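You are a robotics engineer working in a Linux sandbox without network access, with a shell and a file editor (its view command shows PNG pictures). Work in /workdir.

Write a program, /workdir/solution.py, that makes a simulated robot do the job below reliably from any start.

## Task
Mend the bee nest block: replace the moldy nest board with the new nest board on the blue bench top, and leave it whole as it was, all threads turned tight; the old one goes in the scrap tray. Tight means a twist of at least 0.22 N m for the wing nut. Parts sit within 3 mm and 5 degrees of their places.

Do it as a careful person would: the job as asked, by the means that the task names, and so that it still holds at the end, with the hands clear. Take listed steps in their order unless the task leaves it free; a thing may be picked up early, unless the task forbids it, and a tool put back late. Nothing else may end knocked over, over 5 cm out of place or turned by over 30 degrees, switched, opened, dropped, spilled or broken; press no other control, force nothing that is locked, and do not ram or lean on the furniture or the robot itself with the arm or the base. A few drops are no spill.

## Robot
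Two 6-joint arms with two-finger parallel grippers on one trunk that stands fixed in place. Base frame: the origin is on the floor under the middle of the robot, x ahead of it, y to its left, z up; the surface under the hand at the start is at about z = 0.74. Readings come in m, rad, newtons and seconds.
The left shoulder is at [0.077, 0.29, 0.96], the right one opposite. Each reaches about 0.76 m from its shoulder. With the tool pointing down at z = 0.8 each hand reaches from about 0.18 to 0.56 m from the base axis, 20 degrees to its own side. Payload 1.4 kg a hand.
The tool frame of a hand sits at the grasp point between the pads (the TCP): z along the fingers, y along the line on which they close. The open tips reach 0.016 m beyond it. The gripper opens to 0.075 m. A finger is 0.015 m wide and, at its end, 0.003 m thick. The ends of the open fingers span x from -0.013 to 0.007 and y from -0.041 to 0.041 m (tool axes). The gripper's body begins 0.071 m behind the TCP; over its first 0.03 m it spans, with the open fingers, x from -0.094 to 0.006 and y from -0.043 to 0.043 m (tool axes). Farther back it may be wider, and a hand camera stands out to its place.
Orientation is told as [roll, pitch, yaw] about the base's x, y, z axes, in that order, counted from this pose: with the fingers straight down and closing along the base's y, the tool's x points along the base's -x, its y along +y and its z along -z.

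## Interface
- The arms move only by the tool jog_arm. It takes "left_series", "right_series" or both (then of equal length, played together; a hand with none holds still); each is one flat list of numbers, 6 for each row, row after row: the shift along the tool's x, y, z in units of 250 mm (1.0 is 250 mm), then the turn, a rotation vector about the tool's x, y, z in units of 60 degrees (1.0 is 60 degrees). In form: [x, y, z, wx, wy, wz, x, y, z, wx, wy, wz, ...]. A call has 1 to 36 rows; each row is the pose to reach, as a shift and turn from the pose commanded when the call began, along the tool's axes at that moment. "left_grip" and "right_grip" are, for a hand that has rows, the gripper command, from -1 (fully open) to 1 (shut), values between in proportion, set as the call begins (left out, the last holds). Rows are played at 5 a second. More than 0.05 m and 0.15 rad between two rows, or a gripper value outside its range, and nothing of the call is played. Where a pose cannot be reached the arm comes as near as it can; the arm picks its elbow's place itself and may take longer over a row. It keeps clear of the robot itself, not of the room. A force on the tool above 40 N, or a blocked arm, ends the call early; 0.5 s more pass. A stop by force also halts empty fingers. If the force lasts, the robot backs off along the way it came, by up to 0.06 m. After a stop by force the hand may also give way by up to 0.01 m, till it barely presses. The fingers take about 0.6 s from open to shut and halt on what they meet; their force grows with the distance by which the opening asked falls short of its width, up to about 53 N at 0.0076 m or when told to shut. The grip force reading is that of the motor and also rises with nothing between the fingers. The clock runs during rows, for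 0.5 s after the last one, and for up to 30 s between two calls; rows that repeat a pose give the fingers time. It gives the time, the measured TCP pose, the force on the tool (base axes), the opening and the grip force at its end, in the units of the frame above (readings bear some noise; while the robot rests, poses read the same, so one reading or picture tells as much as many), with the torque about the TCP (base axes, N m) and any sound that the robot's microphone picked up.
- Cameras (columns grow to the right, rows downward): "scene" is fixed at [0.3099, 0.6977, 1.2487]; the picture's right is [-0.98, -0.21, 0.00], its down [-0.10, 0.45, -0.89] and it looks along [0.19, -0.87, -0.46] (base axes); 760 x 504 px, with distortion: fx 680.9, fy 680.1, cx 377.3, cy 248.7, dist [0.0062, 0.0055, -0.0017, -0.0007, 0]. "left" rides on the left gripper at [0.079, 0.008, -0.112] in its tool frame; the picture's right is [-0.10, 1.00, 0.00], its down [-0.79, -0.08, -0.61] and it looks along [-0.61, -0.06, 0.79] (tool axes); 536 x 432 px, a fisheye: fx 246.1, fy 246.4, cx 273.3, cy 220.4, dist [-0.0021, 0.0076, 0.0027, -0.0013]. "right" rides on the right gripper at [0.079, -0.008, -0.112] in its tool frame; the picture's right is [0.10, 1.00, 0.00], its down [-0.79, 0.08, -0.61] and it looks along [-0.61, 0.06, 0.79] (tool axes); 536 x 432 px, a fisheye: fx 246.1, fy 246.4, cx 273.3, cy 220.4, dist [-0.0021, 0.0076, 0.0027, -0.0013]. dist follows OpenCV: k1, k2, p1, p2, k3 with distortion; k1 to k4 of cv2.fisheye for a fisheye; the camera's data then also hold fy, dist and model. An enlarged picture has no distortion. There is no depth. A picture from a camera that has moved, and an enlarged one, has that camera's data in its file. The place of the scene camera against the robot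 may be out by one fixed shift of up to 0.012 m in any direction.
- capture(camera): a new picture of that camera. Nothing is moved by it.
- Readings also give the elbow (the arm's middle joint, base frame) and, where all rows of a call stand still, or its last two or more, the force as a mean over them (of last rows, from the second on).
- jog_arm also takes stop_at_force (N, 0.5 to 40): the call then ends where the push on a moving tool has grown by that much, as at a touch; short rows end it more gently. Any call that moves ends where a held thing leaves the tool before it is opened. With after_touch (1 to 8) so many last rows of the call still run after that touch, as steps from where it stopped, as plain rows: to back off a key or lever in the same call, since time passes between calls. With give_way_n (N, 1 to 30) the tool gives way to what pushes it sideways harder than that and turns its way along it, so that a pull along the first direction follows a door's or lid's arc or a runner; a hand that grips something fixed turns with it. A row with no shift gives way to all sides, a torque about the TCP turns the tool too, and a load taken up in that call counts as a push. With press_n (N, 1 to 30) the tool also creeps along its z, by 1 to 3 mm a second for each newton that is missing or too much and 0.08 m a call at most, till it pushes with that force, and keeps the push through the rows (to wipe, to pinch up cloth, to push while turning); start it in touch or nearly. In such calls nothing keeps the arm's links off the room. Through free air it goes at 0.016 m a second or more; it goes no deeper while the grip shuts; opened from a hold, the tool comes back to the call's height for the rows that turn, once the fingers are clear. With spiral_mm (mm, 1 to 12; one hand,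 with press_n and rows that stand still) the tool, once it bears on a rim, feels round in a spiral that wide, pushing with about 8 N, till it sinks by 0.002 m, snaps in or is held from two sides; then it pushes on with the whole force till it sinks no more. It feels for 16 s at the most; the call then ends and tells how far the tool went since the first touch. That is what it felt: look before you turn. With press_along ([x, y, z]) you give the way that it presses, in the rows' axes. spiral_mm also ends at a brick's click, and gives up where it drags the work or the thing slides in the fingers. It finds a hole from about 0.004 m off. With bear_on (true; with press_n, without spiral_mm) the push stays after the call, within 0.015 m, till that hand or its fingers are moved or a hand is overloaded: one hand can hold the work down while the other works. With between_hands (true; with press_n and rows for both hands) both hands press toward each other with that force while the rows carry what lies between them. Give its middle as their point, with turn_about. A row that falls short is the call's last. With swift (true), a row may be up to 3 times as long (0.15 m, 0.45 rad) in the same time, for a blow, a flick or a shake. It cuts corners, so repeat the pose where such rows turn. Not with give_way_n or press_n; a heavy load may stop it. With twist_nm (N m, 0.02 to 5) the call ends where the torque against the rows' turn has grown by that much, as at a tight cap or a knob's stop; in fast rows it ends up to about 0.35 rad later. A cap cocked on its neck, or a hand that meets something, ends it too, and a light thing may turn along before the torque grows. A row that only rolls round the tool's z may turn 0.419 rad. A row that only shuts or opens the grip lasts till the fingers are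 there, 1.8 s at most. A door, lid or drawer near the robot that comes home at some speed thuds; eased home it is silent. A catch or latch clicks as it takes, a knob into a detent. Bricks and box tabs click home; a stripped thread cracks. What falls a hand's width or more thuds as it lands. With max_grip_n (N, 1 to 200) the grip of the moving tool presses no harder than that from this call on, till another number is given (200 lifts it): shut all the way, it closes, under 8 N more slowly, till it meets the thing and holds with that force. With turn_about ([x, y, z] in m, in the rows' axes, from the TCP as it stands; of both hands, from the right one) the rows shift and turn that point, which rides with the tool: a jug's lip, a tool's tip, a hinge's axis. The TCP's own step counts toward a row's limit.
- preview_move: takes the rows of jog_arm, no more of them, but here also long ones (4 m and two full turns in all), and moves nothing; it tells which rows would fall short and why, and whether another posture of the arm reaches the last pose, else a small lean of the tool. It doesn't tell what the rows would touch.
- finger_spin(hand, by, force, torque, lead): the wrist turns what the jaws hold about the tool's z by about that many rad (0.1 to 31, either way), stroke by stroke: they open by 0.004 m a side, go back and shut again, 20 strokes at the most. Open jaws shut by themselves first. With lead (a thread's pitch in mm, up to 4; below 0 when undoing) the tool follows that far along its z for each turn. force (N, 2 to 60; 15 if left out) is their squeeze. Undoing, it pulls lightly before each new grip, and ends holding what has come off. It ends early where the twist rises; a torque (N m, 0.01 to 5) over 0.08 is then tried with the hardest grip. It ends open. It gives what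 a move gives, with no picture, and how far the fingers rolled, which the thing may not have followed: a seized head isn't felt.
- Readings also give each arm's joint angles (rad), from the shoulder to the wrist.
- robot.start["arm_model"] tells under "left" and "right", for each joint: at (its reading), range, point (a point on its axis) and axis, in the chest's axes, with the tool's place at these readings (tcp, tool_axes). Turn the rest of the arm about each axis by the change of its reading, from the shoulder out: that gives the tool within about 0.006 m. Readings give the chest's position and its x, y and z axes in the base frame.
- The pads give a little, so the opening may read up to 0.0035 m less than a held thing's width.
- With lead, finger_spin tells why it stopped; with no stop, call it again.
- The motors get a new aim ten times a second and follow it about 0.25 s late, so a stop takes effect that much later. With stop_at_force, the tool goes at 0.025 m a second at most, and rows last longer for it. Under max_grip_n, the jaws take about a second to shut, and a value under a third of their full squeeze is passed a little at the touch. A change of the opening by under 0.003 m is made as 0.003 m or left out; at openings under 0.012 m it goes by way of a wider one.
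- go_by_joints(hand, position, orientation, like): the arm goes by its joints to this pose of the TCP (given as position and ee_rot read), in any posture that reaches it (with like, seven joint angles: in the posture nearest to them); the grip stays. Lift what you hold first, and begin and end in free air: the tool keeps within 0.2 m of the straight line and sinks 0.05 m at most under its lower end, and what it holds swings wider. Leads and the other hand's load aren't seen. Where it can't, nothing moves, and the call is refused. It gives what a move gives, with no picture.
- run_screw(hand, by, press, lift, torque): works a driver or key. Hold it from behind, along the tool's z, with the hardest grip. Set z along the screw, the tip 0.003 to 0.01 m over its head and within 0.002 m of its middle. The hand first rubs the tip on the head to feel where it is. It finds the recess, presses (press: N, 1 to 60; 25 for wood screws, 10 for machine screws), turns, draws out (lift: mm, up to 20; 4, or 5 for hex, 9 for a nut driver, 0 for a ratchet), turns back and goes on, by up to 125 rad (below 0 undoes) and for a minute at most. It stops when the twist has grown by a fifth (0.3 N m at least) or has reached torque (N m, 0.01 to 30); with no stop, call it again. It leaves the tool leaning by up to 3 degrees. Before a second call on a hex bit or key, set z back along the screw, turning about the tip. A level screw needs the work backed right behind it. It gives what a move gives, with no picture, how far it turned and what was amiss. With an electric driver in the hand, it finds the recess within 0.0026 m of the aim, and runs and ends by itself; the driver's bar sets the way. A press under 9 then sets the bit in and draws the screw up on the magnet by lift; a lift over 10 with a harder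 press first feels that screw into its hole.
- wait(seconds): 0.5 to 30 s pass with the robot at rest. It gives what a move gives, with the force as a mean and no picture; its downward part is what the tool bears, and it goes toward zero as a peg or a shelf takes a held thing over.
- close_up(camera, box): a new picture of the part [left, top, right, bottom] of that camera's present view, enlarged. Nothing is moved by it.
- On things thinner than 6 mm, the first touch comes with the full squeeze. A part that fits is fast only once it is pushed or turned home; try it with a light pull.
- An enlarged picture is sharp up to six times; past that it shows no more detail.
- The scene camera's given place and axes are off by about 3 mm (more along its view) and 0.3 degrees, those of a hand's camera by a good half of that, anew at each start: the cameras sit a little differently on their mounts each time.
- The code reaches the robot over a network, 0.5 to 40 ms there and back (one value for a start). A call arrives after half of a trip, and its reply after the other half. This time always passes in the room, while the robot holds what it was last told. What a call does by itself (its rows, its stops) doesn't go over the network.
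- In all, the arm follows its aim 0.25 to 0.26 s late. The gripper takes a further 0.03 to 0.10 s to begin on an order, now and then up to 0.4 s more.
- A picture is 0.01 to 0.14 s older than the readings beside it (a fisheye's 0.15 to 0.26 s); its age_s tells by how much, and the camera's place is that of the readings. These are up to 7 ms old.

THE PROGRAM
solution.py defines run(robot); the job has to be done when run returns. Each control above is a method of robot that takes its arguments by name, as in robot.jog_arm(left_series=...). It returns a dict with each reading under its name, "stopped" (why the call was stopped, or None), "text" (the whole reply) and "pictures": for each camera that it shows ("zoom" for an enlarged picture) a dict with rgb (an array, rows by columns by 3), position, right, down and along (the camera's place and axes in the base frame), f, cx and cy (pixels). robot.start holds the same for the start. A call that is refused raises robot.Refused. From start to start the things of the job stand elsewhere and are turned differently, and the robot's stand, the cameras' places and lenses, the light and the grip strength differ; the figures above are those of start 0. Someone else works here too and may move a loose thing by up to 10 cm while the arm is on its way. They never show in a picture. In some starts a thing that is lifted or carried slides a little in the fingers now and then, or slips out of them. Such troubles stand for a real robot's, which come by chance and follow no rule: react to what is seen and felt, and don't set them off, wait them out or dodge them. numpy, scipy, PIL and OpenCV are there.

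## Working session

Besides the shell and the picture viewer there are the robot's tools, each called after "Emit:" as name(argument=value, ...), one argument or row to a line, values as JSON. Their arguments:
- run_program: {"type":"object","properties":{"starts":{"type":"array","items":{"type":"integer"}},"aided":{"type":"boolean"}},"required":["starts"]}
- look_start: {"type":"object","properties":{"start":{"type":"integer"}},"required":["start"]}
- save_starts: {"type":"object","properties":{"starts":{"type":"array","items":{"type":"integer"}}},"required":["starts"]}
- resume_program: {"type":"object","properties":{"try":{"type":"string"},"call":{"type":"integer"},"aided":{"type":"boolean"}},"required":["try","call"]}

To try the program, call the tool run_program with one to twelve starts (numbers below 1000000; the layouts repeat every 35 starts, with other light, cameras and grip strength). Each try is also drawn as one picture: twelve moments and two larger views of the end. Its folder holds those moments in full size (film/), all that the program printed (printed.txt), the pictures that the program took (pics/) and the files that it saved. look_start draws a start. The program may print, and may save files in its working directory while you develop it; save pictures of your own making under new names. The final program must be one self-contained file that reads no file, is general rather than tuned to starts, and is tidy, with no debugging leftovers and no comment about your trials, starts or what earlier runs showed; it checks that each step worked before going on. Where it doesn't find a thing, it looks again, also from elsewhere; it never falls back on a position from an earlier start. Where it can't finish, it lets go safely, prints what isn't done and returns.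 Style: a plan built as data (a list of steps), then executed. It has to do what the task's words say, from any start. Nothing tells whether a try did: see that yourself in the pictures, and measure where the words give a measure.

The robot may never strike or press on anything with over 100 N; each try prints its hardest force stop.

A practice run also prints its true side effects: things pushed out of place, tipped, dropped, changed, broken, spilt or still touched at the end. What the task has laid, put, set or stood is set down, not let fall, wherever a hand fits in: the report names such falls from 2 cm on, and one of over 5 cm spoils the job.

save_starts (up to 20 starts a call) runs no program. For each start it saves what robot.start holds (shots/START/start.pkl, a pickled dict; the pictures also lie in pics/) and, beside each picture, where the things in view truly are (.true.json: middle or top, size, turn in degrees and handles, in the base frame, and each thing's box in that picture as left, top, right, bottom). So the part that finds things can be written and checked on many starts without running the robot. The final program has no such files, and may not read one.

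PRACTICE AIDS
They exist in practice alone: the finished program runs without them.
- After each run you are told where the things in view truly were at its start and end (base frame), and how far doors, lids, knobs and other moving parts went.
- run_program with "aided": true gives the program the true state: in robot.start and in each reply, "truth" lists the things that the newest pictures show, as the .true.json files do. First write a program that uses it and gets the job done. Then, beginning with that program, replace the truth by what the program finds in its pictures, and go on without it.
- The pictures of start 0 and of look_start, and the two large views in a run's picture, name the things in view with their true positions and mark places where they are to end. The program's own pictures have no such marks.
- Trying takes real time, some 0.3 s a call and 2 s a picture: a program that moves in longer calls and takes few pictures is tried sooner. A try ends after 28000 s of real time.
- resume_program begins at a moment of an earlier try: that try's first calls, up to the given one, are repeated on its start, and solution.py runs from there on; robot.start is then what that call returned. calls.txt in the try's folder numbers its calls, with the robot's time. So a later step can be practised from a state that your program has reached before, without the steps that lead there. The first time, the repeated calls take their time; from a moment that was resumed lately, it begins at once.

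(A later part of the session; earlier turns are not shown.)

View /workdir/dev/v.png

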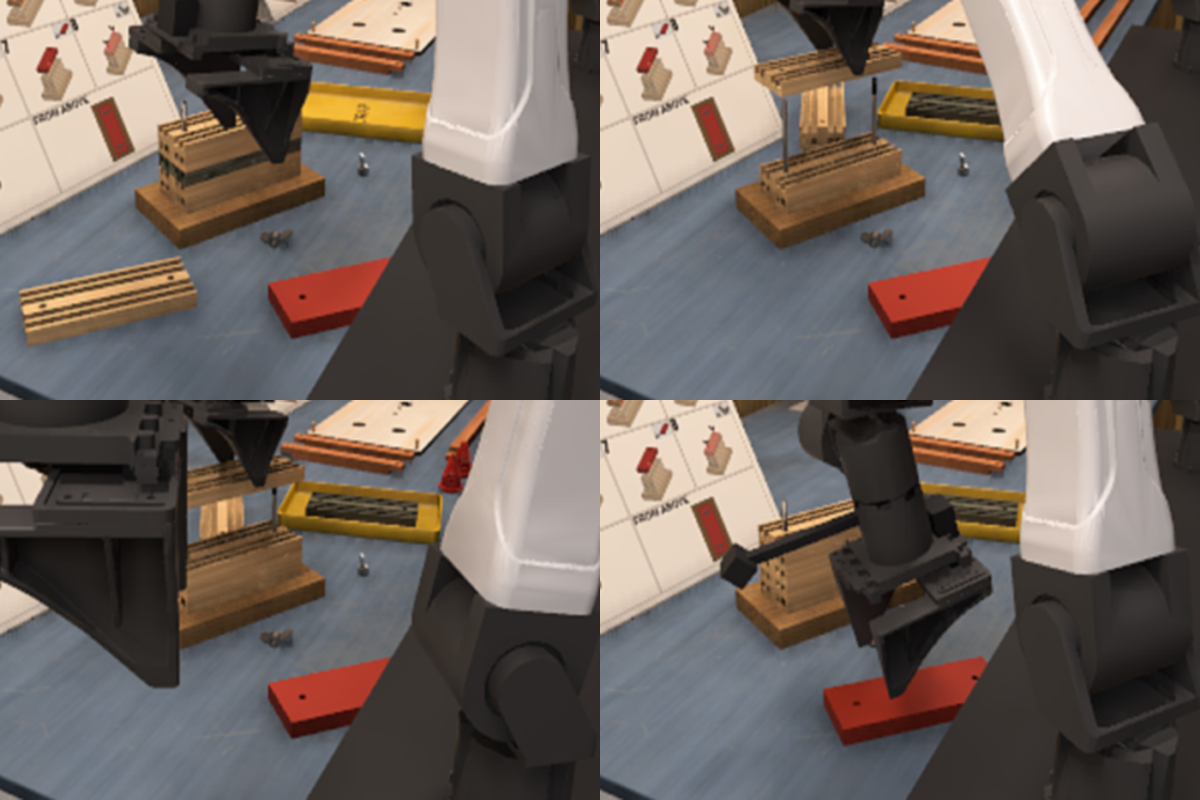

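Emit:
run_program(
  starts=[223,224,225,226,227,228,229,230,231,232,233,234],
)

```text
start 223: the program ran to its end; ended at 1470 s after 901 calls; force stops 0; side effects: none; picture: runs/043_start223/film.png
truly, at the start (base frame, m): nest board middle [0.405, 0.085, 0.769], turned -30.0 degrees; nest board middle [0.405, 0.085, 0.784], turned -30.0 degrees; nest board middle [0.441, 0.246, 0.747], turned -96.0 degrees; nest board middle [0.405, 0.085, 0.814], turned -30.0 degrees; nest board middle [0.405, 0.085, 0.829], turned -30.0 degrees; roof board middle [0.405, 0.085, 0.845], turned -30.0 degrees; wing nut middle [0.376, 0.035, 0.862], turned -30.0 degrees; wing nut middle [0.434, 0.135, 0.862], turned -30.0 degrees; moldy nest board middle [0.405, 0.085, 0.799], turned -30.0 degrees; scrap tray top [0.366, -0.144, 0.744], turned -73.0 degrees; scrap tray middle [0.366, -0.144, 0.751], turned -73.0 degrees; nest block foot middle [0.405, 0.085, 0.804], turned -30.0 degrees; escape cone middle [0.27, -0.35, 0.766], turned -90.0 degrees; escape cone middle [0.27, -0.42, 0.766], turned -90.0 degrees; short batten middle [0.457, -0.377, 0.749], turned 0.0 degrees
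truly, at the end (base frame, m): nest board middle [0.404, 0.086, 0.769], turned -30.0 degrees; nest board middle [0.404, 0.086, 0.784], turned -30.0 degrees; nest board middle [0.404, 0.086, 0.799], turned 150.0 degrees; nest board middle [0.404, 0.086, 0.814], turned -30.0 degrees; nest board middle [0.404, 0.086, 0.829], turned -30.0 degrees; roof board middle [0.404, 0.086, 0.844], turned -30.0 degrees; wing nut middle [0.375, 0.036, 0.862], turned 32.0 degrees; wing nut middle [0.433, 0.137, 0.862], turned 48.0 degrees; moldy nest board middle [0.364, -0.148, 0.751], turned -73.0 degrees; scrap tray top [0.366, -0.144, 0.744], turned -73.0 degrees; escape cone middle [0.27, -0.42, 0.766], turned -90.0 degrees; escape cone middle [0.27, -0.35, 0.766], turned -90.0 degrees; short batten middle [0.457, -0.43, 0.749], turned 0.0 degrees; short batten middle [0.457, -0.377, 0.749], turned 0.0 degrees; mini hive roof middle [0.32, 0.7, 0.755], turned -90.0 degrees; frame feeder middle [0.5, 0.582, 0.795], turned -90.0 degrees
done: find the things on the bench
done: tell which board is moldy
done: note where the block stands
done: bring the block within easy reach
done: take off wing nut 1
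done: take off wing nut 2
done: lay the roof aside
done: lay nest board 5 aside
done: lay nest board 4 aside
done: put the moldy board in the scrap tray
done: put the new nest board on the block
done: put nest board 4 on the block
done: put nest board 5 on the block
done: put the roof on the block
done: screw wing nut 1 on
done: screw wing nut 2 on
done: tighten wing nut 1
done: tighten wing nut 2
done: check that wing nut 1 is still tight
done: check that wing nut 2 is still tight
done: put the block back in its place
done: look the block over
done: take the hands away
The nest block is mended.

start 224: the program ran to its end; ended at 1236 s after 755 calls; force stops 0; side effects: none; picture: runs/043_start224/film.png
truly, at the start (base frame, m): nest board middle [0.505, 0.085, 0.769], turned -30.0 degrees; nest board middle [0.505, 0.085, 0.784], turned -30.0 degrees; nest board middle [0.451, 0.322, 0.747], turned 76.0 degrees; nest board middle [0.505, 0.085, 0.814], turned -30.0 degrees; nest board middle [0.505, 0.085, 0.829], turned -30.0 degrees; roof board middle [0.505, 0.085, 0.845], turned -30.0 degrees; wing nut middle [0.476, 0.035, 0.862], turned -30.0 degrees; wing nut middle [0.534, 0.135, 0.862], turned -30.0 degrees; moldy nest board middle [0.505, 0.085, 0.799], turned -30.0 degrees; scrap tray top [0.537, -0.199, 0.744], turned -92.0 degrees; nest block foot middle [0.505, 0.085, 0.804], turned -30.0 degrees; escape cone middle [0.37, -0.35, 0.766], turned -90.0 degrees; scrap tray middle [0.537, -0.199, 0.751], turned -92.0 degrees
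truly, at the end (base frame, m): nest board middle [0.493, 0.068, 0.769], turned -65.0 degrees; nest board middle [0.493, 0.068, 0.784], turned -65.0 degrees; nest board middle [0.493, 0.068, 0.799], turned 115.0 degrees; nest board middle [0.492, 0.067, 0.814], turned -65.0 degrees; nest board middle [0.492, 0.067, 0.829], turned -65.0 degrees; roof board middle [0.492, 0.068, 0.845], turned -65.0 degrees; wing nut middle [0.44, 0.044, 0.862], turned 108.0 degrees; wing nut middle [0.546, 0.092, 0.862], turned -144.0 degrees; moldy nest board middle [0.536, -0.199, 0.751], turned -93.0 degrees; scrap tray top [0.537, -0.199, 0.744], turned -92.0 degrees; escape cone middle [0.37, -0.42, 0.766], turned -90.0 degrees; escape cone middle [0.37, -0.35, 0.766], turned -90.0 degrees; short batten middle [0.557, -0.43, 0.749], turned 0.0 degrees; short batten middle [0.557, -0.377, 0.749], turned 0.0 degrees; long batten middle [0.347, -0.735, 0.749], turned -90.0 degrees
done: find the things on the bench
done: tell which board is moldy
done: note where the block stands
done: bring the block within easy reach
done: take off wing nut 1
done: take off wing nut 2
done: lay the roof aside
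done: lay nest board 5 aside
done: lay nest board 4 aside
done: put the moldy board in the scrap tray
done: put the new nest board on the block
done: put nest board 4 on the block
done: put nest board 5 on the block
done: put the roof on the block
done: screw wing nut 1 on
trying to screw wing nut 2 on: the block is not where it was
done: screw wing nut 2 on
trying to tighten wing nut 1: the left arm cannot reach there
trying to tighten wing nut 1: the left arm cannot reach there
trying to tighten wing nut 1: the left arm cannot reach there
trying to tighten wing nut 1: the left arm cannot reach there
trying to tighten wing nut 1: the left arm cannot reach there
trying to tighten wing nut 1: the left arm cannot reach there
trying to tighten wing nut 1: the left arm cannot reach there
trying to tighten wing nut 1: the left arm cannot reach there
trying to tighten wing nut 1: the left arm cannot reach there
trying to tighten wing nut 1: the left arm cannot reach there
trying to tighten wing nut 1: the left arm cannot reach there
trying to tighten wing nut 1: the left arm cannot reach there
trying to tighten wing nut 1: the left arm cannot reach there
trying to tighten wing nut 1: the left arm cannot reach there
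trying to tighten wing nut 1: the left arm cannot reach there
trying to tighten wing nut 1: the left arm cannot reach there
not done: tighten wing nut 1; tighten wing nut 2; check that wing nut 1 is still tight; check that wing nut 2 is still tight; put the block back in its place; look the block over
done: take the hands away
The nest block is not mended.

start 225: the program ran to its end; ended at 1581 s after 952 calls; force stops 0; side effects: none; picture: runs/043_start225/film.png
truly, at the start (base frame, m): nest board middle [0.455, -0.015, 0.769], turned -30.0 degrees; nest board middle [0.455, -0.015, 0.784], turned -30.0 degrees; nest board middle [0.548, 0.159, 0.747], turned -108.0 degrees; nest board middle [0.455, -0.015, 0.814], turned -30.0 degrees; nest board middle [0.455, -0.015, 0.829], turned -30.0 degrees; roof board middle [0.455, -0.015, 0.845], turned -30.0 degrees; wing nut middle [0.426, -0.065, 0.862], turned -30.0 degrees; wing nut middle [0.484, 0.035, 0.862], turned -30.0 degrees; moldy nest board middle [0.455, -0.015, 0.799], turned -30.0 degrees; scrap tray top [0.427, -0.261, 0.744], turned -95.0 degrees; nest block foot middle [0.455, -0.015, 0.804], turned -30.0 degrees; scrap tray middle [0.427, -0.261, 0.751], turned -95.0 degrees; escape cone middle [0.32, -0.45, 0.766], turned -90.0 degrees
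truly, at the end (base frame, m): nest board middle [0.453, -0.015, 0.769], turned -30.0 degrees; nest board middle [0.453, -0.015, 0.784], turned -30.0 degrees; nest board middle [0.453, -0.015, 0.799], turned 150.0 degrees; nest board middle [0.453, -0.015, 0.814], turned -30.0 degrees; nest board middle [0.453, -0.015, 0.829], turned -30.0 degrees; roof board middle [0.453, -0.015, 0.844], turned -30.0 degrees; wing nut middle [0.425, -0.066, 0.862], turned -79.0 degrees; wing nut middle [0.482, 0.035, 0.862], turned 38.0 degrees; moldy nest board middle [0.428, -0.262, 0.751], turned -95.0 degrees; scrap tray top [0.427, -0.261, 0.744], turned -95.0 degrees; escape cone middle [0.32, -0.45, 0.766], turned -90.0 degrees; escape cone middle [0.32, -0.52, 0.766], turned -90.0 degrees; mini hive roof middle [0.37, 0.6, 0.755], turned -90.0 degrees; scrap tray middle [0.427, -0.261, 0.751], turned -95.0 degrees; frame feeder middle [0.55, 0.482, 0.795], turned -90.0 degrees; mini frame middle [0.55, 0.527, 0.795], turned -90.0 degrees
done: find the things on the bench
done: tell which board is moldy
done: note where the block stands
done: bring the block within easy reach
done: take off wing nut 1
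done: take off wing nut 2
done: lay the roof aside
done: lay nest board 5 aside
done: lay nest board 4 aside
done: put the moldy board in the scrap tray
done: put the new nest board on the block
done: put nest board 4 on the block
done: put nest board 5 on the block
done: put the roof on the block
done: screw wing nut 1 on
done: screw wing nut 2 on
done: tighten wing nut 1
done: tighten wing nut 2
done: check that wing nut 1 is still tight
done: check that wing nut 2 is still tight
done: put the block back in its place
done: look the block over
done: take the hands away
The nest block is mended.

start 226: the program ran to its end; ended at 1387 s after 861 calls; force stops 0; side effects: none; picture: runs/043_start226/film.png
truly, at the start (base frame, m): nest board middle [0.505, 0.135, 0.769], turned -30.0 degrees; nest board middle [0.505, 0.135, 0.784], turned -30.0 degrees; nest board middle [0.605, 0.367, 0.747], turned -86.0 degrees; nest board middle [0.505, 0.135, 0.814], turned -30.0 degrees; nest board middle [0.505, 0.135, 0.829], turned -30.0 degrees; roof board middle [0.505, 0.135, 0.845], turned -30.0 degrees; wing nut middle [0.476, 0.085, 0.862], turned -30.0 degrees; wing nut middle [0.534, 0.185, 0.862], turned -30.0 degrees; moldy nest board middle [0.505, 0.135, 0.799], turned -30.0 degrees; scrap tray top [0.469, -0.144, 0.744], turned -68.0 degrees; nest block foot middle [0.505, 0.135, 0.804], turned -30.0 degrees; scrap tray middle [0.469, -0.144, 0.751], turned -68.0 degrees; escape cone middle [0.37, -0.3, 0.766], turned -90.0 degrees; escape cone middle [0.37, -0.37, 0.766], turned -90.0 degrees
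truly, at the end (base frame, m): nest board middle [0.505, 0.135, 0.769], turned -30.0 degrees; nest board middle [0.505, 0.135, 0.784], turned -30.0 degrees; nest board middle [0.505, 0.136, 0.799], turned -30.0 degrees; nest board middle [0.505, 0.135, 0.814], turned -30.0 degrees; nest board middle [0.505, 0.135, 0.829], turned -30.0 degrees; roof board middle [0.505, 0.135, 0.844], turned -30.0 degrees; wing nut middle [0.476, 0.085, 0.862], turned 41.0 degrees; wing nut middle [0.534, 0.186, 0.862], turned 48.0 degrees; moldy nest board middle [0.463, -0.148, 0.751], turned -69.0 degrees; scrap tray top [0.469, -0.144, 0.744], turned -68.0 degrees; escape cone middle [0.37, -0.37, 0.766], turned -90.0 degrees; escape cone middle [0.37, -0.3, 0.766], turned -90.0 degrees; long batten middle [0.347, -0.685, 0.749], turned -90.0 degrees; long batten middle [0.4, -0.685, 0.749], turned -90.0 degrees; short batten middle [0.557, -0.38, 0.749], turned 0.0 degrees; short batten middle [0.557, -0.327, 0.749], turned 0.0 degrees
done: find the things on the bench
done: tell which board is moldy
done: note where the block stands
done: bring the block within easy reach
done: take off wing nut 1
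done: take off wing nut 2
done: lay the roof aside
done: lay nest board 5 aside
done: lay nest board 4 aside
done: put the moldy board in the scrap tray
done: put the new nest board on the block
done: put nest board 4 on the block
done: put nest board 5 on the block
done: put the roof on the block
done: screw wing nut 1 on
done: screw wing nut 2 on
done: tighten wing nut 1
done: tighten wing nut 2
done: check that wing nut 1 is still tight
done: check that wing nut 2 is still tight
done: put the block back in its place
done: look the block over
done: take the hands away
The nest block is mended.

start 227: the program ran to its end; ended at 1384 s after 853 calls; force stops 0; side effects: none; picture: runs/043_start227/film.png
truly, at the start (base frame, m): nest board middle [0.455, 0.085, 0.769], turned -30.0 degrees; nest board middle [0.455, 0.085, 0.784], turned -30.0 degrees; nest board middle [0.499, 0.267, 0.747], turned 76.0 degrees; nest board middle [0.455, 0.085, 0.814], turned -30.0 degrees; nest board middle [0.455, 0.085, 0.829], turned -30.0 degrees; roof board middle [0.455, 0.085, 0.845], turned -30.0 degrees; wing nut middle [0.426, 0.035, 0.862], turned -30.0 degrees; wing nut middle [0.484, 0.135, 0.862], turned -30.0 degrees; moldy nest board middle [0.455, 0.085, 0.799], turned -30.0 degrees; scrap tray top [0.507, -0.14, 0.744], turned -84.0 degrees; nest block foot middle [0.455, 0.085, 0.804], turned -30.0 degrees; escape cone middle [0.32, -0.35, 0.766], turned -90.0 degrees; scrap tray middle [0.507, -0.14, 0.751], turned -84.0 degrees; escape cone middle [0.32, -0.42, 0.766], turned -90.0 degrees
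truly, at the end (base frame, m): nest board middle [0.455, 0.086, 0.769], turned -30.0 degrees; nest board middle [0.455, 0.086, 0.784], turned -30.0 degrees; nest board middle [0.454, 0.085, 0.799], turned -30.0 degrees; nest board middle [0.455, 0.085, 0.814], turned -30.0 degrees; nest board middle [0.454, 0.085, 0.829], turned -30.0 degrees; roof board middle [0.455, 0.085, 0.844], turned -30.0 degrees; wing nut middle [0.426, 0.035, 0.862], turned 38.0 degrees; wing nut middle [0.484, 0.136, 0.862], turned 51.0 degrees; moldy nest board middle [0.504, -0.142, 0.751], turned -84.0 degrees; scrap tray top [0.507, -0.14, 0.744], turned -84.0 degrees; escape cone middle [0.32, -0.42, 0.766], turned -90.0 degrees; escape cone middle [0.32, -0.35, 0.766], turned -90.0 degrees; short batten middle [0.507, -0.43, 0.749], turned 0.0 degrees; short batten middle [0.507, -0.377, 0.749], turned 0.0 degrees; long batten middle [0.297, -0.735, 0.749], turned -90.0 degrees; mini hive roof middle [0.37, 0.7, 0.755], turned -90.0 degrees
done: find the things on the bench
done: tell which board is moldy
done: note where the block stands
done: bring the block within easy reach
done: take off wing nut 1
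done: take off wing nut 2
done: lay the roof aside
done: lay nest board 5 aside
done: lay nest board 4 aside
done: put the moldy board in the scrap tray
done: put the new nest board on the block
done: put nest board 4 on the block
done: put nest board 5 on the block
done: put the roof on the block
done: screw wing nut 1 on
done: screw wing nut 2 on
done: tighten wing nut 1
done: tighten wing nut 2
done: check that wing nut 1 is still tight
done: check that wing nut 2 is still tight
done: put the block back in its place
done: look the block over
done: take the hands away
The nest block is mended.

start 228: the program ran to its end; ended at 1484 s after 940 calls; force stops 0; side effects: none; picture: runs/043_start228/film.png
truly, at the start (base frame, m): nest board middle [0.505, 0.135, 0.769], turned -30.0 degrees; nest board middle [0.505, 0.135, 0.784], turned -30.0 degrees; nest board middle [0.458, 0.361, 0.747], turned 8.0 degrees; nest board middle [0.505, 0.135, 0.814], turned -30.0 degrees; nest board middle [0.505, 0.135, 0.829], turned -30.0 degrees; roof board middle [0.505, 0.135, 0.845], turned -30.0 degrees; wing nut middle [0.476, 0.085, 0.862], turned -30.0 degrees; wing nut middle [0.534, 0.185, 0.862], turned -30.0 degrees; moldy nest board middle [0.505, 0.135, 0.799], turned -30.0 degrees; scrap tray top [0.478, -0.116, 0.744], turned -109.0 degrees; nest block foot middle [0.505, 0.135, 0.804], turned -30.0 degrees; scrap tray middle [0.478, -0.116, 0.751], turned -109.0 degrees; escape cone middle [0.37, -0.3, 0.766], turned -90.0 degrees; escape cone middle [0.37, -0.37, 0.766], turned -90.0 degrees
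truly, at the end (base frame, m): nest board middle [0.505, 0.136, 0.769], turned -30.0 degrees; nest board middle [0.504, 0.136, 0.784], turned -30.0 degrees; nest board middle [0.504, 0.136, 0.799], turned -30.0 degrees; nest board middle [0.504, 0.136, 0.814], turned -30.0 degrees; nest board middle [0.504, 0.136, 0.829], turned -30.0 degrees; roof board middle [0.504, 0.136, 0.844], turned -30.0 degrees; wing nut middle [0.476, 0.086, 0.862], turned 42.0 degrees; wing nut middle [0.533, 0.187, 0.862], turned -124.0 degrees; moldy nest board middle [0.467, -0.114, 0.751], turned -109.0 degrees; scrap tray top [0.478, -0.116, 0.744], turned -109.0 degrees; escape cone middle [0.37, -0.37, 0.766], turned -90.0 degrees; escape cone middle [0.37, -0.3, 0.766], turned -90.0 degrees; long batten middle [0.347, -0.685, 0.749], turned -90.0 degrees; long batten middle [0.4, -0.685, 0.749], turned -90.0 degrees; short batten middle [0.557, -0.38, 0.749], turned 0.0 degrees; short batten middle [0.557, -0.327, 0.749], turned 0.0 degrees
done: find the things on the bench
done: tell which board is moldy
done: note where the block stands
done: bring the block within easy reach
done: take off wing nut 1
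done: take off wing nut 2
done: lay the roof aside
done: lay nest board 5 aside
done: lay nest board 4 aside
done: put the moldy board in the scrap tray
done: put the new nest board on the block
done: put nest board 4 on the block
done: put nest board 5 on the block
done: put the roof on the block
done: screw wing nut 1 on
done: screw wing nut 2 on
done: tighten wing nut 1
done: tighten wing nut 2
done: check that wing nut 1 is still tight
done: check that wing nut 2 is still tight
done: put the block back in its place
done: look the block over
done: take the hands away
The nest block is mended.

start 229: the program ran to its end; ended at 1628 s after 1018 calls; force stops 0; side effects: none; picture: runs/043_start229/film.png
truly, at the start (base frame, m): nest board middle [0.405, -0.015, 0.769], turned -30.0 degrees; nest board middle [0.405, -0.015, 0.784], turned -30.0 degrees; nest board middle [0.39, 0.189, 0.747], turned 30.0 degrees; nest board middle [0.405, -0.015, 0.814], turned -30.0 degrees; nest board middle [0.405, -0.015, 0.829], turned -30.0 degrees; roof board middle [0.405, -0.015, 0.845], turned -30.0 degrees; wing nut middle [0.376, -0.065, 0.862], turned -30.0 degrees; wing nut middle [0.434, 0.035, 0.862], turned -30.0 degrees; moldy nest board middle [0.405, -0.015, 0.799], turned -30.0 degrees; scrap tray top [0.525, -0.27, 0.744], turned -79.0 degrees; nest block foot middle [0.405, -0.015, 0.804], turned -30.0 degrees; scrap tray middle [0.525, -0.27, 0.751], turned -79.0 degrees; escape cone middle [0.27, -0.45, 0.766], turned -90.0 degrees
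truly, at the end (base frame, m): nest board middle [0.405, -0.015, 0.769], turned -30.0 degrees; nest board middle [0.405, -0.015, 0.784], turned -30.0 degrees; nest board middle [0.405, -0.014, 0.799], turned -30.0 degrees; nest board middle [0.405, -0.015, 0.814], turned -30.0 degrees; nest board middle [0.404, -0.015, 0.829], turned -30.0 degrees; roof board middle [0.404, -0.015, 0.844], turned -30.0 degrees; wing nut middle [0.376, -0.065, 0.862], turned -72.0 degrees; wing nut middle [0.434, 0.035, 0.862], turned 36.0 degrees; moldy nest board middle [0.525, -0.271, 0.751], turned -79.0 degrees; scrap tray top [0.525, -0.27, 0.744], turned -79.0 degrees; escape cone middle [0.27, -0.45, 0.766], turned -90.0 degrees; escape cone middle [0.27, -0.52, 0.766], turned -90.0 degrees; mini hive roof middle [0.32, 0.6, 0.755], turned -90.0 degrees; short batten middle [0.457, -0.477, 0.749], turned 0.0 degrees; frame feeder middle [0.5, 0.482, 0.795], turned -90.0 degrees; short batten middle [0.457, -0.53, 0.749], turned 0.0 degrees
done: find the things on the bench
done: tell which board is moldy
done: note where the block stands
done: bring the block within easy reach
done: take off wing nut 1
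done: take off wing nut 2
done: lay the roof aside
done: lay nest board 5 aside
done: lay nest board 4 aside
done: put the moldy board in the scrap tray
done: put the new nest board on the block
done: put nest board 4 on the block
done: put nest board 5 on the block
done: put the roof on the block
done: screw wing nut 1 on
done: screw wing nut 2 on
done: tighten wing nut 1
done: tighten wing nut 2
done: check that wing nut 1 is still tight
done: check that wing nut 2 is still tight
done: put the block back in its place
done: look the block over
done: take the hands away
The nest block is mended.

start 230: the program ran to its end; ended at 1418 s after 852 calls; force stops 0; side effects: none; picture: runs/043_start230/film.png
truly, at the start (base frame, m): nest board middle [0.405, -0.015, 0.769], turned -30.0 degrees; nest board middle [0.405, -0.015, 0.784], turned -30.0 degrees; nest board middle [0.475, 0.204, 0.747], turned 112.0 degrees; nest board middle [0.405, -0.015, 0.814], turned -30.0 degrees; nest board middle [0.405, -0.015, 0.829], turned -30.0 degrees; roof board middle [0.405, -0.015, 0.845], turned -30.0 degrees; wing nut middle [0.376, -0.065, 0.862], turned -30.0 degrees; wing nut middle [0.434, 0.035, 0.862], turned -30.0 degrees; moldy nest board middle [0.405, -0.015, 0.799], turned -30.0 degrees; scrap tray top [0.492, -0.267, 0.744], turned -108.0 degrees; nest block foot middle [0.405, -0.015, 0.804], turned -30.0 degrees; scrap tray middle [0.492, -0.267, 0.751], turned -108.0 degrees; escape cone middle [0.27, -0.45, 0.766], turned -90.0 degrees
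truly, at the end (base frame, m): nest board middle [0.406, -0.015, 0.769], turned -30.0 degrees; nest board middle [0.406, -0.014, 0.784], turned -30.0 degrees; nest board middle [0.406, -0.014, 0.799], turned -30.0 degrees; nest board middle [0.406, -0.014, 0.814], turned -30.0 degrees; nest board middle [0.406, -0.014, 0.829], turned -30.0 degrees; roof board middle [0.406, -0.014, 0.844], turned -30.0 degrees; wing nut middle [0.377, -0.065, 0.862], turned -82.0 degrees; wing nut middle [0.435, 0.035, 0.862], turned 37.0 degrees; moldy nest board middle [0.493, -0.267, 0.751], turned -108.0 degrees; scrap tray top [0.492, -0.267, 0.744], turned -108.0 degrees; escape cone middle [0.27, -0.45, 0.766], turned -90.0 degrees; escape cone middle [0.27, -0.52, 0.766], turned -90.0 degrees; mini hive roof middle [0.32, 0.6, 0.755], turned -90.0 degrees; short batten middle [0.457, -0.477, 0.749], turned 0.0 degrees; frame feeder middle [0.5, 0.482, 0.795], turned -90.0 degrees; short batten middle [0.457, -0.53, 0.749], turned 0.0 degrees
done: find the things on the bench
done: tell which board is moldy
done: note where the block stands
done: bring the block within easy reach
done: take off wing nut 1
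done: take off wing nut 2
done: lay the roof aside
done: lay nest board 5 aside
done: lay nest board 4 aside
done: put the moldy board in the scrap tray
done: put the new nest board on the block
done: put nest board 4 on the block
done: put nest board 5 on the block
done: put the roof on the block
done: screw wing nut 1 on
done: screw wing nut 2 on
done: tighten wing nut 1
done: tighten wing nut 2
done: check that wing nut 1 is still tight
done: check that wing nut 2 is still tight
done: put the block back in its place
done: look the block over
done: take the hands away
The nest block is mended.

start 231: the program ran to its end; ended at 1347 s after 833 calls; force stops 0; side effects: none; picture: runs/043_start231/film.png
truly, at the start (base frame, m): nest board middle [0.355, 0.085, 0.769], turned -30.0 degrees; nest board middle [0.355, 0.085, 0.784], turned -30.0 degrees; nest board middle [0.348, 0.283, 0.747], turned -56.0 degrees; nest board middle [0.355, 0.085, 0.814], turned -30.0 degrees; nest board middle [0.355, 0.085, 0.829], turned -30.0 degrees; roof board middle [0.355, 0.085, 0.845], turned -30.0 degrees; wing nut middle [0.326, 0.035, 0.862], turned -30.0 degrees; wing nut middle [0.384, 0.135, 0.862], turned -30.0 degrees; moldy nest board middle [0.355, 0.085, 0.799], turned -30.0 degrees; scrap tray top [0.456, -0.143, 0.744], turned -89.0 degrees; nest block foot middle [0.355, 0.085, 0.804], turned -30.0 degrees; scrap tray middle [0.456, -0.143, 0.751], turned -89.0 degrees; escape cone middle [0.22, -0.35, 0.766], turned -90.0 degrees; frame feeder middle [0.45, 0.582, 0.795], turned -90.0 degrees; short batten middle [0.407, -0.377, 0.749], turned 0.0 degrees; escape cone middle [0.22, -0.42, 0.766], turned -90.0 degrees
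truly, at the end (base frame, m): nest board middle [0.356, 0.085, 0.769], turned -30.0 degrees; nest board middle [0.356, 0.086, 0.784], turned -30.0 degrees; nest board middle [0.356, 0.086, 0.799], turned -30.0 degrees; nest board middle [0.356, 0.086, 0.814], turned -30.0 degrees; nest board middle [0.356, 0.086, 0.829], turned -30.0 degrees; roof board middle [0.356, 0.085, 0.844], turned -30.0 degrees; wing nut middle [0.327, 0.035, 0.862], turned 24.0 degrees; wing nut middle [0.385, 0.136, 0.862], turned 47.0 degrees; moldy nest board middle [0.456, -0.144, 0.751], turned -89.0 degrees; scrap tray top [0.456, -0.143, 0.744], turned -89.0 degrees; escape cone middle [0.22, -0.42, 0.766], turned -90.0 degrees; escape cone middle [0.22, -0.35, 0.766], turned -90.0 degrees; short batten middle [0.407, -0.43, 0.749], turned 0.0 degrees; short batten middle [0.407, -0.377, 0.749], turned 0.0 degrees; frame feeder middle [0.45, 0.582, 0.795], turned -90.0 degrees; mini frame middle [0.45, 0.627, 0.795], turned -90.0 degrees
done: find the things on the bench
done: tell which board is moldy
done: note where the block stands
done: bring the block within easy reach
done: take off wing nut 1
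done: take off wing nut 2
done: lay the roof aside
done: lay nest board 5 aside
done: lay nest board 4 aside
done: put the moldy board in the scrap tray
done: put the new nest board on the block
done: put nest board 4 on the block
done: put nest board 5 on the block
trying to put the roof on the block: the roof is not where it was
done: put the roof on the block
done: screw wing nut 1 on
done: screw wing nut 2 on
done: tighten wing nut 1
done: tighten wing nut 2
done: check that wing nut 1 is still tight
done: check that wing nut 2 is still tight
done: put the block back in its place
done: look the block over
done: take the hands away
The nest block is mended.

start 232: the program ran to its end; ended at 1429 s after 875 calls; force stops 0; side effects: none; picture: runs/043_start232/film.png
truly, at the start (base frame, m): nest board middle [0.455, -0.065, 0.769], turned -30.0 degrees; nest board middle [0.455, -0.065, 0.784], turned -30.0 degrees; nest board middle [0.525, 0.107, 0.747], turned 106.0 degrees; nest board middle [0.455, -0.065, 0.814], turned -30.0 degrees; nest board middle [0.455, -0.065, 0.829], turned -30.0 degrees; roof board middle [0.455, -0.065, 0.845], turned -30.0 degrees; wing nut middle [0.426, -0.115, 0.862], turned -30.0 degrees; wing nut middle [0.484, -0.015, 0.862], turned -30.0 degrees; moldy nest board middle [0.455, -0.065, 0.799], turned -30.0 degrees; scrap tray top [0.419, -0.304, 0.744], turned -110.0 degrees; scrap tray middle [0.419, -0.304, 0.751], turned -110.0 degrees; nest block foot middle [0.455, -0.065, 0.804], turned -30.0 degrees; escape cone middle [0.32, -0.5, 0.766], turned -90.0 degrees; escape cone middle [0.32, -0.57, 0.766], turned -90.0 degrees; short batten middle [0.507, -0.527, 0.749], turned 0.0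 degrees
truly, at the end (base frame, m): nest board middle [0.455, -0.066, 0.769], turned -30.0 degrees; nest board middle [0.455, -0.066, 0.784], turned -30.0 degrees; nest board middle [0.455, -0.066, 0.799], turned -30.0 degrees; nest board middle [0.456, -0.066, 0.814], turned -30.0 degrees; nest board middle [0.456, -0.066, 0.829], turned -30.0 degrees; roof board middle [0.455, -0.066, 0.844], turned -30.0 degrees; wing nut middle [0.426, -0.116, 0.862], turned -79.0 degrees; wing nut middle [0.484, -0.016, 0.862], turned 109.0 degrees; moldy nest board middle [0.417, -0.304, 0.751], turned -110.0 degrees; scrap tray top [0.419, -0.304, 0.744], turned -110.0 degrees; escape cone middle [0.32, -0.5, 0.766], turned -90.0 degrees; escape cone middle [0.32, -0.57, 0.766], turned -90.0 degrees; mini hive roof middle [0.37, 0.55, 0.755], turned -90.0 degrees; scrap tray middle [0.419, -0.304, 0.751], turned -110.0 degrees; mini frame middle [0.55, 0.477, 0.795], turned -90.0 degrees; frame feeder middle [0.55, 0.432, 0.795], turned -90.0 degrees
done: find the things on the bench
done: tell which board is moldy
done: note where the block stands
done: bring the block within easy reach
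done: take off wing nut 1
done: take off wing nut 2
done: lay the roof aside
done: lay nest board 5 aside
done: lay nest board 4 aside
done: put the moldy board in the scrap tray
done: put the new nest board on the block
done: put nest board 4 on the block
done: put nest board 5 on the block
done: put the roof on the block
done: screw wing nut 1 on
done: screw wing nut 2 on
done: tighten wing nut 1
done: tighten wing nut 2
done: check that wing nut 1 is still tight
done: check that wing nut 2 is still tight
done: put the block back in its place
done: look the block over
done: take the hands away
The nest block is mended.

start 233: the program ran to its end; ended at 1345 s after 814 calls; force stops 0; side effects: none; picture: runs/043_start233/film.png
truly, at the start (base frame, m): nest board middle [0.455, 0.085, 0.769], turned -30.0 degrees; nest board middle [0.455, 0.085, 0.784], turned -30.0 degrees; nest board middle [0.388, 0.389, 0.747], turned -160.0 degrees; nest board middle [0.455, 0.085, 0.814], turned -30.0 degrees; nest board middle [0.455, 0.085, 0.829], turned -30.0 degrees; roof board middle [0.455, 0.085, 0.845], turned -30.0 degrees; wing nut middle [0.426, 0.035, 0.862], turned -30.0 degrees; wing nut middle [0.484, 0.135, 0.862], turned -30.0 degrees; moldy nest board middle [0.455, 0.085, 0.799], turned -30.0 degrees; scrap tray top [0.453, -0.123, 0.744], turned -86.0 degrees; scrap tray middle [0.453, -0.123, 0.751], turned -86.0 degrees; nest block foot middle [0.455, 0.085, 0.804], turned -30.0 degrees; escape cone middle [0.32, -0.35, 0.766], turned -90.0 degrees; escape cone middle [0.32, -0.42, 0.766], turned -90.0 degrees
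truly, at the end (base frame, m): nest board middle [0.455, 0.086, 0.769], turned -30.0 degrees; nest board middle [0.455, 0.086, 0.784], turned -30.0 degrees; nest board middle [0.455, 0.085, 0.799], turned 150.0 degrees; nest board middle [0.455, 0.085, 0.814], turned -30.0 degrees; nest board middle [0.455, 0.085, 0.829], turned -30.0 degrees; roof board middle [0.455, 0.085, 0.844], turned -30.0 degrees; wing nut middle [0.427, 0.035, 0.862], turned -151.0 degrees; wing nut middle [0.484, 0.136, 0.862], turned 50.0 degrees; moldy nest board middle [0.453, -0.124, 0.751], turned -86.0 degrees; scrap tray top [0.453, -0.123, 0.744], turned -86.0 degrees; escape cone middle [0.32, -0.42, 0.766], turned -90.0 degrees; escape cone middle [0.32, -0.35, 0.766], turned -90.0 degrees; short batten middle [0.507, -0.43, 0.749], turned 0.0 degrees; short batten middle [0.507, -0.377, 0.749], turned 0.0 degrees; long batten middle [0.297, -0.735, 0.749], turned -90.0 degrees; mini hive roof middle [0.37, 0.7, 0.755], turned -90.0 degrees
done: find the things on the bench
done: tell which board is moldy
done: note where the block stands
done: bring the block within easy reach
trying to take off wing nut 1: the left arm stopped short: stopped in row 16 (left hand): the held thing left the tool; the commanded pose is now the measured one
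done: take off wing nut 1
done: take off wing nut 2
done: lay the roof aside
done: lay nest board 5 aside
done: lay nest board 4 aside
done: put the moldy board in the scrap tray
done: put the new nest board on the block
done: put nest board 4 on the block
done: put nest board 5 on the block
done: put the roof on the block
done: screw wing nut 1 on
done: screw wing nut 2 on
done: tighten wing nut 1
done: tighten wing nut 2
done: check that wing nut 1 is still tight
done: check that wing nut 2 is still tight
done: put the block back in its place
done: look the block over
done: take the hands away
The nest block is mended.

start 234: the program ran to its end; ended at 1391 s after 874 calls; force stops 0; side effects: none; picture: runs/043_start234/film.png
truly, at the start (base frame, m): nest board middle [0.405, 0.035, 0.769], turned -30.0 degrees; nest board middle [0.405, 0.035, 0.784], turned -30.0 degrees; nest board middle [0.474, 0.254, 0.747], turned 141.0 degrees; nest board middle [0.405, 0.035, 0.814], turned -30.0 degrees; nest board middle [0.405, 0.035, 0.829], turned -30.0 degrees; roof board middle [0.405, 0.035, 0.845], turned -30.0 degrees; wing nut middle [0.376, -0.015, 0.862], turned -30.0 degrees; wing nut middle [0.434, 0.085, 0.862], turned -30.0 degrees; moldy nest board middle [0.405, 0.035, 0.799], turned -30.0 degrees; scrap tray top [0.421, -0.232, 0.744], turned -75.0 degrees; scrap tray middle [0.421, -0.232, 0.751], turned -75.0 degrees; nest block foot middle [0.405, 0.035, 0.804], turned -30.0 degrees; escape cone middle [0.27, -0.4, 0.766], turned -90.0 degrees; escape cone middle [0.27, -0.47, 0.766], turned -90.0 degrees; short batten middle [0.457, -0.427, 0.749], turned 0.0 degrees
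truly, at the end (base frame, m): nest board middle [0.405, 0.034, 0.769], turned -31.0 degrees; nest board middle [0.405, 0.034, 0.784], turned -31.0 degrees; nest board middle [0.405, 0.035, 0.799], turned 150.0 degrees; nest board middle [0.405, 0.035, 0.814], turned -30.0 degrees; nest board middle [0.405, 0.035, 0.829], turned -30.0 degrees; roof board middle [0.405, 0.034, 0.844], turned -30.0 degrees; wing nut middle [0.376, -0.016, 0.862], turned 20.0 degrees; wing nut middle [0.434, 0.084, 0.862], turned 45.0 degrees; moldy nest board middle [0.421, -0.231, 0.751], turned -75.0 degrees; scrap tray top [0.421, -0.232, 0.744], turned -75.0 degrees; escape cone middle [0.27, -0.4, 0.766], turned -90.0 degrees; escape cone middle [0.27, -0.47, 0.766], turned -90.0 degrees; short batten middle [0.457, -0.427, 0.749], turned 0.0 degrees; mini hive roof middle [0.32, 0.65, 0.755], turned -90.0 degrees; short batten middle [0.457, -0.48, 0.749], turned 0.0 degrees; frame feeder middle [0.5, 0.532, 0.795], turned -90.0 degrees
done: find the things on the bench
done: tell which board is moldy
done: note where the block stands
done: bring the block within easy reach
done: take off wing nut 1
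done: take off wing nut 2
done: lay the roof aside
done: lay nest board 5 aside
done: lay nest board 4 aside
done: put the moldy board in the scrap tray
done: put the new nest board on the block
done: put nest board 4 on the block
done: put nest board 5 on the block
done: put the roof on the block
done: screw wing nut 1 on
done: screw wing nut 2 on
done: tighten wing nut 1
done: tighten wing nut 2
done: check that wing nut 1 is still tight
done: check that wing nut 2 is still tight
done: put the block back in its place
done: look the block over
done: take the hands away
The nest block is mended.
```

View /workdir/runs/043_start224/film.png

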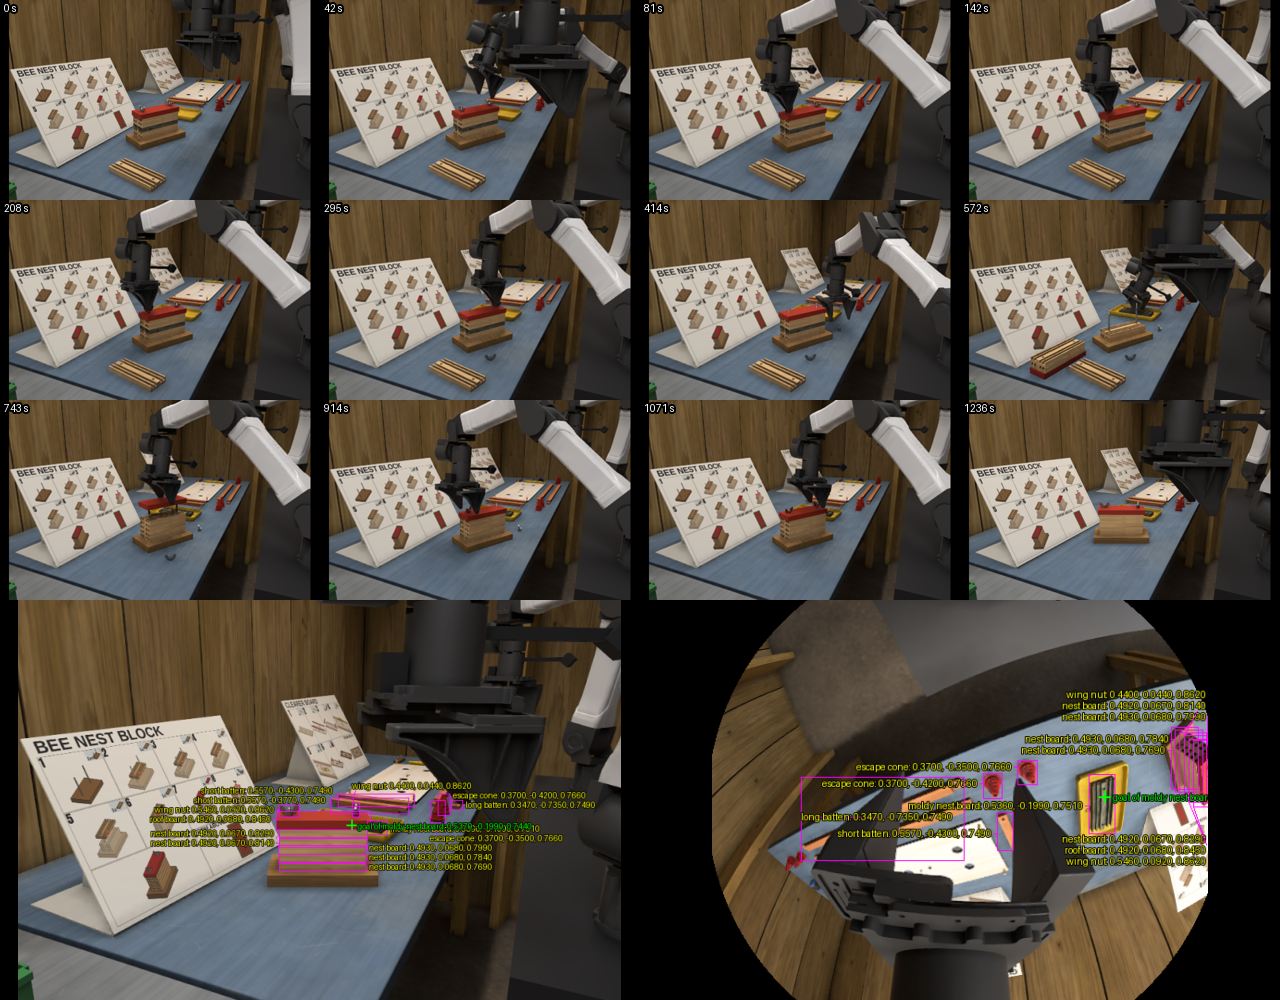

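```bash
cd /workdir/runs/043_start224; tail -n 150 calls.txt | awk '{printf "%s:%s:%s ", $1,$2,$4} END{print ""}'; ls pics | tail -60 | tr '\n' ' '; cat /workdir/dev/sh.py; cat /workdir/dev/rep.py | head -40
```

```text
606:987.0:close_up 607:988.3:jog_arm 608:989.6:jog_arm 609:990.7:jog_arm 610:991.9:jog_arm 611:993.4:jog_arm 612:994.9:jog_arm 613:996.8:jog_arm 614:998.1:jog_arm 615:999.5:jog_arm 616:1000.8:jog_arm 617:1004.3:jog_arm 618:1004.3:close_up 619:1005.7:jog_arm 620:1012.5:jog_arm 621:1013.8:jog_arm 622:1017.3:jog_arm 623:1017.3:close_up 624:1018.8:jog_arm 625:1020.1:jog_arm 626:1025.2:jog_arm 627:1026.5:jog_arm 628:1030.1:jog_arm 629:1030.1:close_up 630:1031.5:jog_arm 631:1032.8:jog_arm 632:1034.2:jog_arm 633:1035.5:jog_arm 634:1040.6:jog_arm 635:1041.9:jog_arm 636:1045.5:jog_arm 637:1045.5:close_up 638:1046.9:jog_arm 639:1048.2:jog_arm 640:1049.5:jog_arm 641:1054.7:jog_arm 642:1056.0:jog_arm 643:1059.5:jog_arm 644:1059.5:close_up 645:1061.0:jog_arm 646:1062.3:jog_arm 647:1066.6:jog_arm 648:1067.9:jog_arm 649:1071.4:jog_arm 650:1071.4:close_up 651:1072.9:jog_arm 652:1074.2:jog_arm 653:1078.5:jog_arm 654:1079.8:jog_arm 655:1083.3:jog_arm 656:1083.4:close_up 657:1084.8:jog_arm 658:1086.1:jog_arm 659:1090.5:jog_arm 660:1091.8:jog_arm 661:1095.3:jog_arm 662:1095.3:close_up 663:1096.7:jog_arm 664:1098.0:jog_arm 665:1104.3:jog_arm 666:1105.7:jog_arm 667:1109.2:jog_arm 668:1109.2:close_up 669:1110.7:jog_arm 670:1116.6:jog_arm 671:1117.9:jog_arm 672:1121.4:jog_arm 673:1121.4:close_up 674:1122.9:jog_arm 675:1124.2:jog_arm 676:1125.5:jog_arm 677:1126.9:jog_arm 678:1131.2:jog_arm 679:1132.5:jog_arm 680:1136.0:jog_arm 681:1136.0:close_up 682:1137.5:jog_arm 683:1138.8:jog_arm 684:1143.9:jog_arm 685:1145.2:jog_arm 686:1148.8:jog_arm 687:1148.8:close_up 688:1150.2:jog_arm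 689:1151.5:jog_arm 690:1155.9:jog_arm 691:1157.2:jog_arm 692:1160.7:jog_arm 693:1160.7:close_up 694:1162.2:jog_arm 695:1163.5:jog_arm 696:1170.3:jog_arm 697:1171.0:go_by_joints 698:1172.4:jog_arm 699:1174.1:jog_arm 700:1174.1:close_up 701:1174.2:close_up 702:1175.3:jog_arm 703:1177.7:jog_arm 704:1178.6:jog_arm 705:1178.6:capture 706:1179.2:close_up 707:1179.6:close_up 708:1183.6:jog_arm 709:1183.7:close_up 710:1183.8:close_up 711:1186.6:jog_arm 712:1189.5:jog_arm 713:1189.5:close_up 714:1191.0:jog_arm 715:1192.3:jog_arm 716:1195.0:jog_arm 717:1195.7:go_by_joints 718:1196.6:jog_arm 719:1197.9:jog_arm 720:1197.9:close_up 721:1200.2:jog_arm 722:1201.1:jog_arm 723:1202.8:jog_arm 724:1203.7:jog_arm 725:1204.7:jog_arm 726:1205.6:jog_arm 727:1206.5:jog_arm 728:1207.5:jog_arm 729:1208.4:jog_arm 730:1209.3:jog_arm 731:1210.3:jog_arm 732:1211.2:jog_arm 733:1212.1:jog_arm 734:1213.0:jog_arm 735:1214.0:jog_arm 736:1214.9:jog_arm 737:1215.9:jog_arm 738:1216.8:jog_arm 739:1217.7:jog_arm 740:1218.7:jog_arm 741:1219.6:jog_arm 742:1220.5:jog_arm 743:1221.5:jog_arm 744:1222.4:jog_arm 745:1223.3:jog_arm 746:1224.2:jog_arm 747:1225.2:jog_arm 748:1226.1:jog_arm 749:1227.1:jog_arm 750:1228.0:jog_arm 751:1228.9:jog_arm 752:1229.8:jog_arm 753:1230.8:jog_arm 754:1231.7:jog_arm 755:1236.0:jog_arm 
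642_zoom.json 642_zoom.png 644_zoom.json 644_zoom.png 649_zoom.json 649_zoom.png 651_zoom.json 651_zoom.png 652_zoom.json 652_zoom.png 658_zoom.json 658_zoom.png 659_zoom.json 659_zoom.png 660_zoom.json 660_zoom.png 672_zoom.json 672_zoom.png 678_zoom.json 678_zoom.png 684_zoom.json 684_zoom.png 692_zoom.json 692_zoom.png 699_zoom.json 699_zoom.png 706_zoom.json 706_zoom.png 712_zoom.json 712_zoom.png 718_zoom.json 718_zoom.png 724_zoom.json 724_zoom.png 729_zoom.json 729_zoom.png 738_zoom.json 738_zoom.png 744_zoom.json 744_zoom.png 750_zoom.json 750_zoom.png 757_zoom.json 757_zoom.png 758_zoom.json 758_zoom.png 762_left.json 762_left.png 763_zoom.json 763_zoom.png 764_zoom.json 764_zoom.png 766_zoom.json 766_zoom.png 767_zoom.json 767_zoom.png 770_zoom.json 770_zoom.png 778_zoom.json 778_zoom.png import sys; from lib import *
d=sys.argv[1]; F=[]
for n in sys.argv[3:]:
    a,*b=n.split('-'); 
    for k in range(int(a),int(b[0] if b else a)+1): F+=glob.glob(f'/workdir/runs/{d}/pics/{k:03d}_*.png')
sheet([cv2.imread(f) for f in F],int(sys.argv[2]),H=int(1500/int(sys.argv[2])),labels=[os.path.basename(f) for f in F])
# replay helpers
import sys,os; sys.path.insert(0,'/workdir/dev')
from lib import *
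import builtins
class Stop(BaseException): pass
class Run:
    def __init__(s,name):
        s.dir=f'/workdir/runs/{name}'; s.R=pickle.load(open(s.dir+'/replies.pkl','rb'))
        s.files=sorted(glob.glob(s.dir+'/pics/*.png'),key=lambda f:int(os.path.basename(f).split('_')[0]))
        s.bysum={}; s.next=0
    def rgb(s,total,cam):
        while total not in s.bysum and s.next<len(s.files):
            f=s.files[s.next]; s.next+=1; s.bysum[int(cv2.imread(f).sum(dtype=np.int64))]=f
        return cv2.imread(s.bysum[total])[...,::-1].copy()
    def reply(s,k):
        name,args,rep=s.R[k]
        if isinstance(rep,str) or k==0: return rep
        rep=dict(rep); rep['pictures']={c:({**p,'rgb':s.rgb(p['sum'],c)} if name in('capture','close_up') else p) for c,p in rep['pictures'].items()}
        return rep
    def picture(s,k): return Picture(list(s.reply(k)['pictures'].values())[0])
    def replay(s,upto,source=None,hook=None):
        """runs the try's own program up to a call; gives its globals"""
        run=s
        class Robot:
            class Refused(Exception): pass
            start=run.R[0][2]; k=0
            def __getattr__(r,name):
                def call(**a):
                    r.k+=1
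                    if r.k>upto or r.k>=len(run.R): raise Stop()
                    if run.R[r.k][0]!=name: builtins.print('diverged at',r.k,name,run.R[r.k][0]); raise Stop()
                    rep=run.reply(r.k)
                    if isinstance(rep,str): raise r.Refused(rep)
                    return rep
                return call
        G={}; exec(compile(source or open(s.dir+'/solution.py').read(),'sol','exec'),G)
        G['_G'].update(replay=True,logname='/tmp/replay_log.txt')
        if hook: hook(G)
        try: G['run'](Robot())
        except Stop: pass
```

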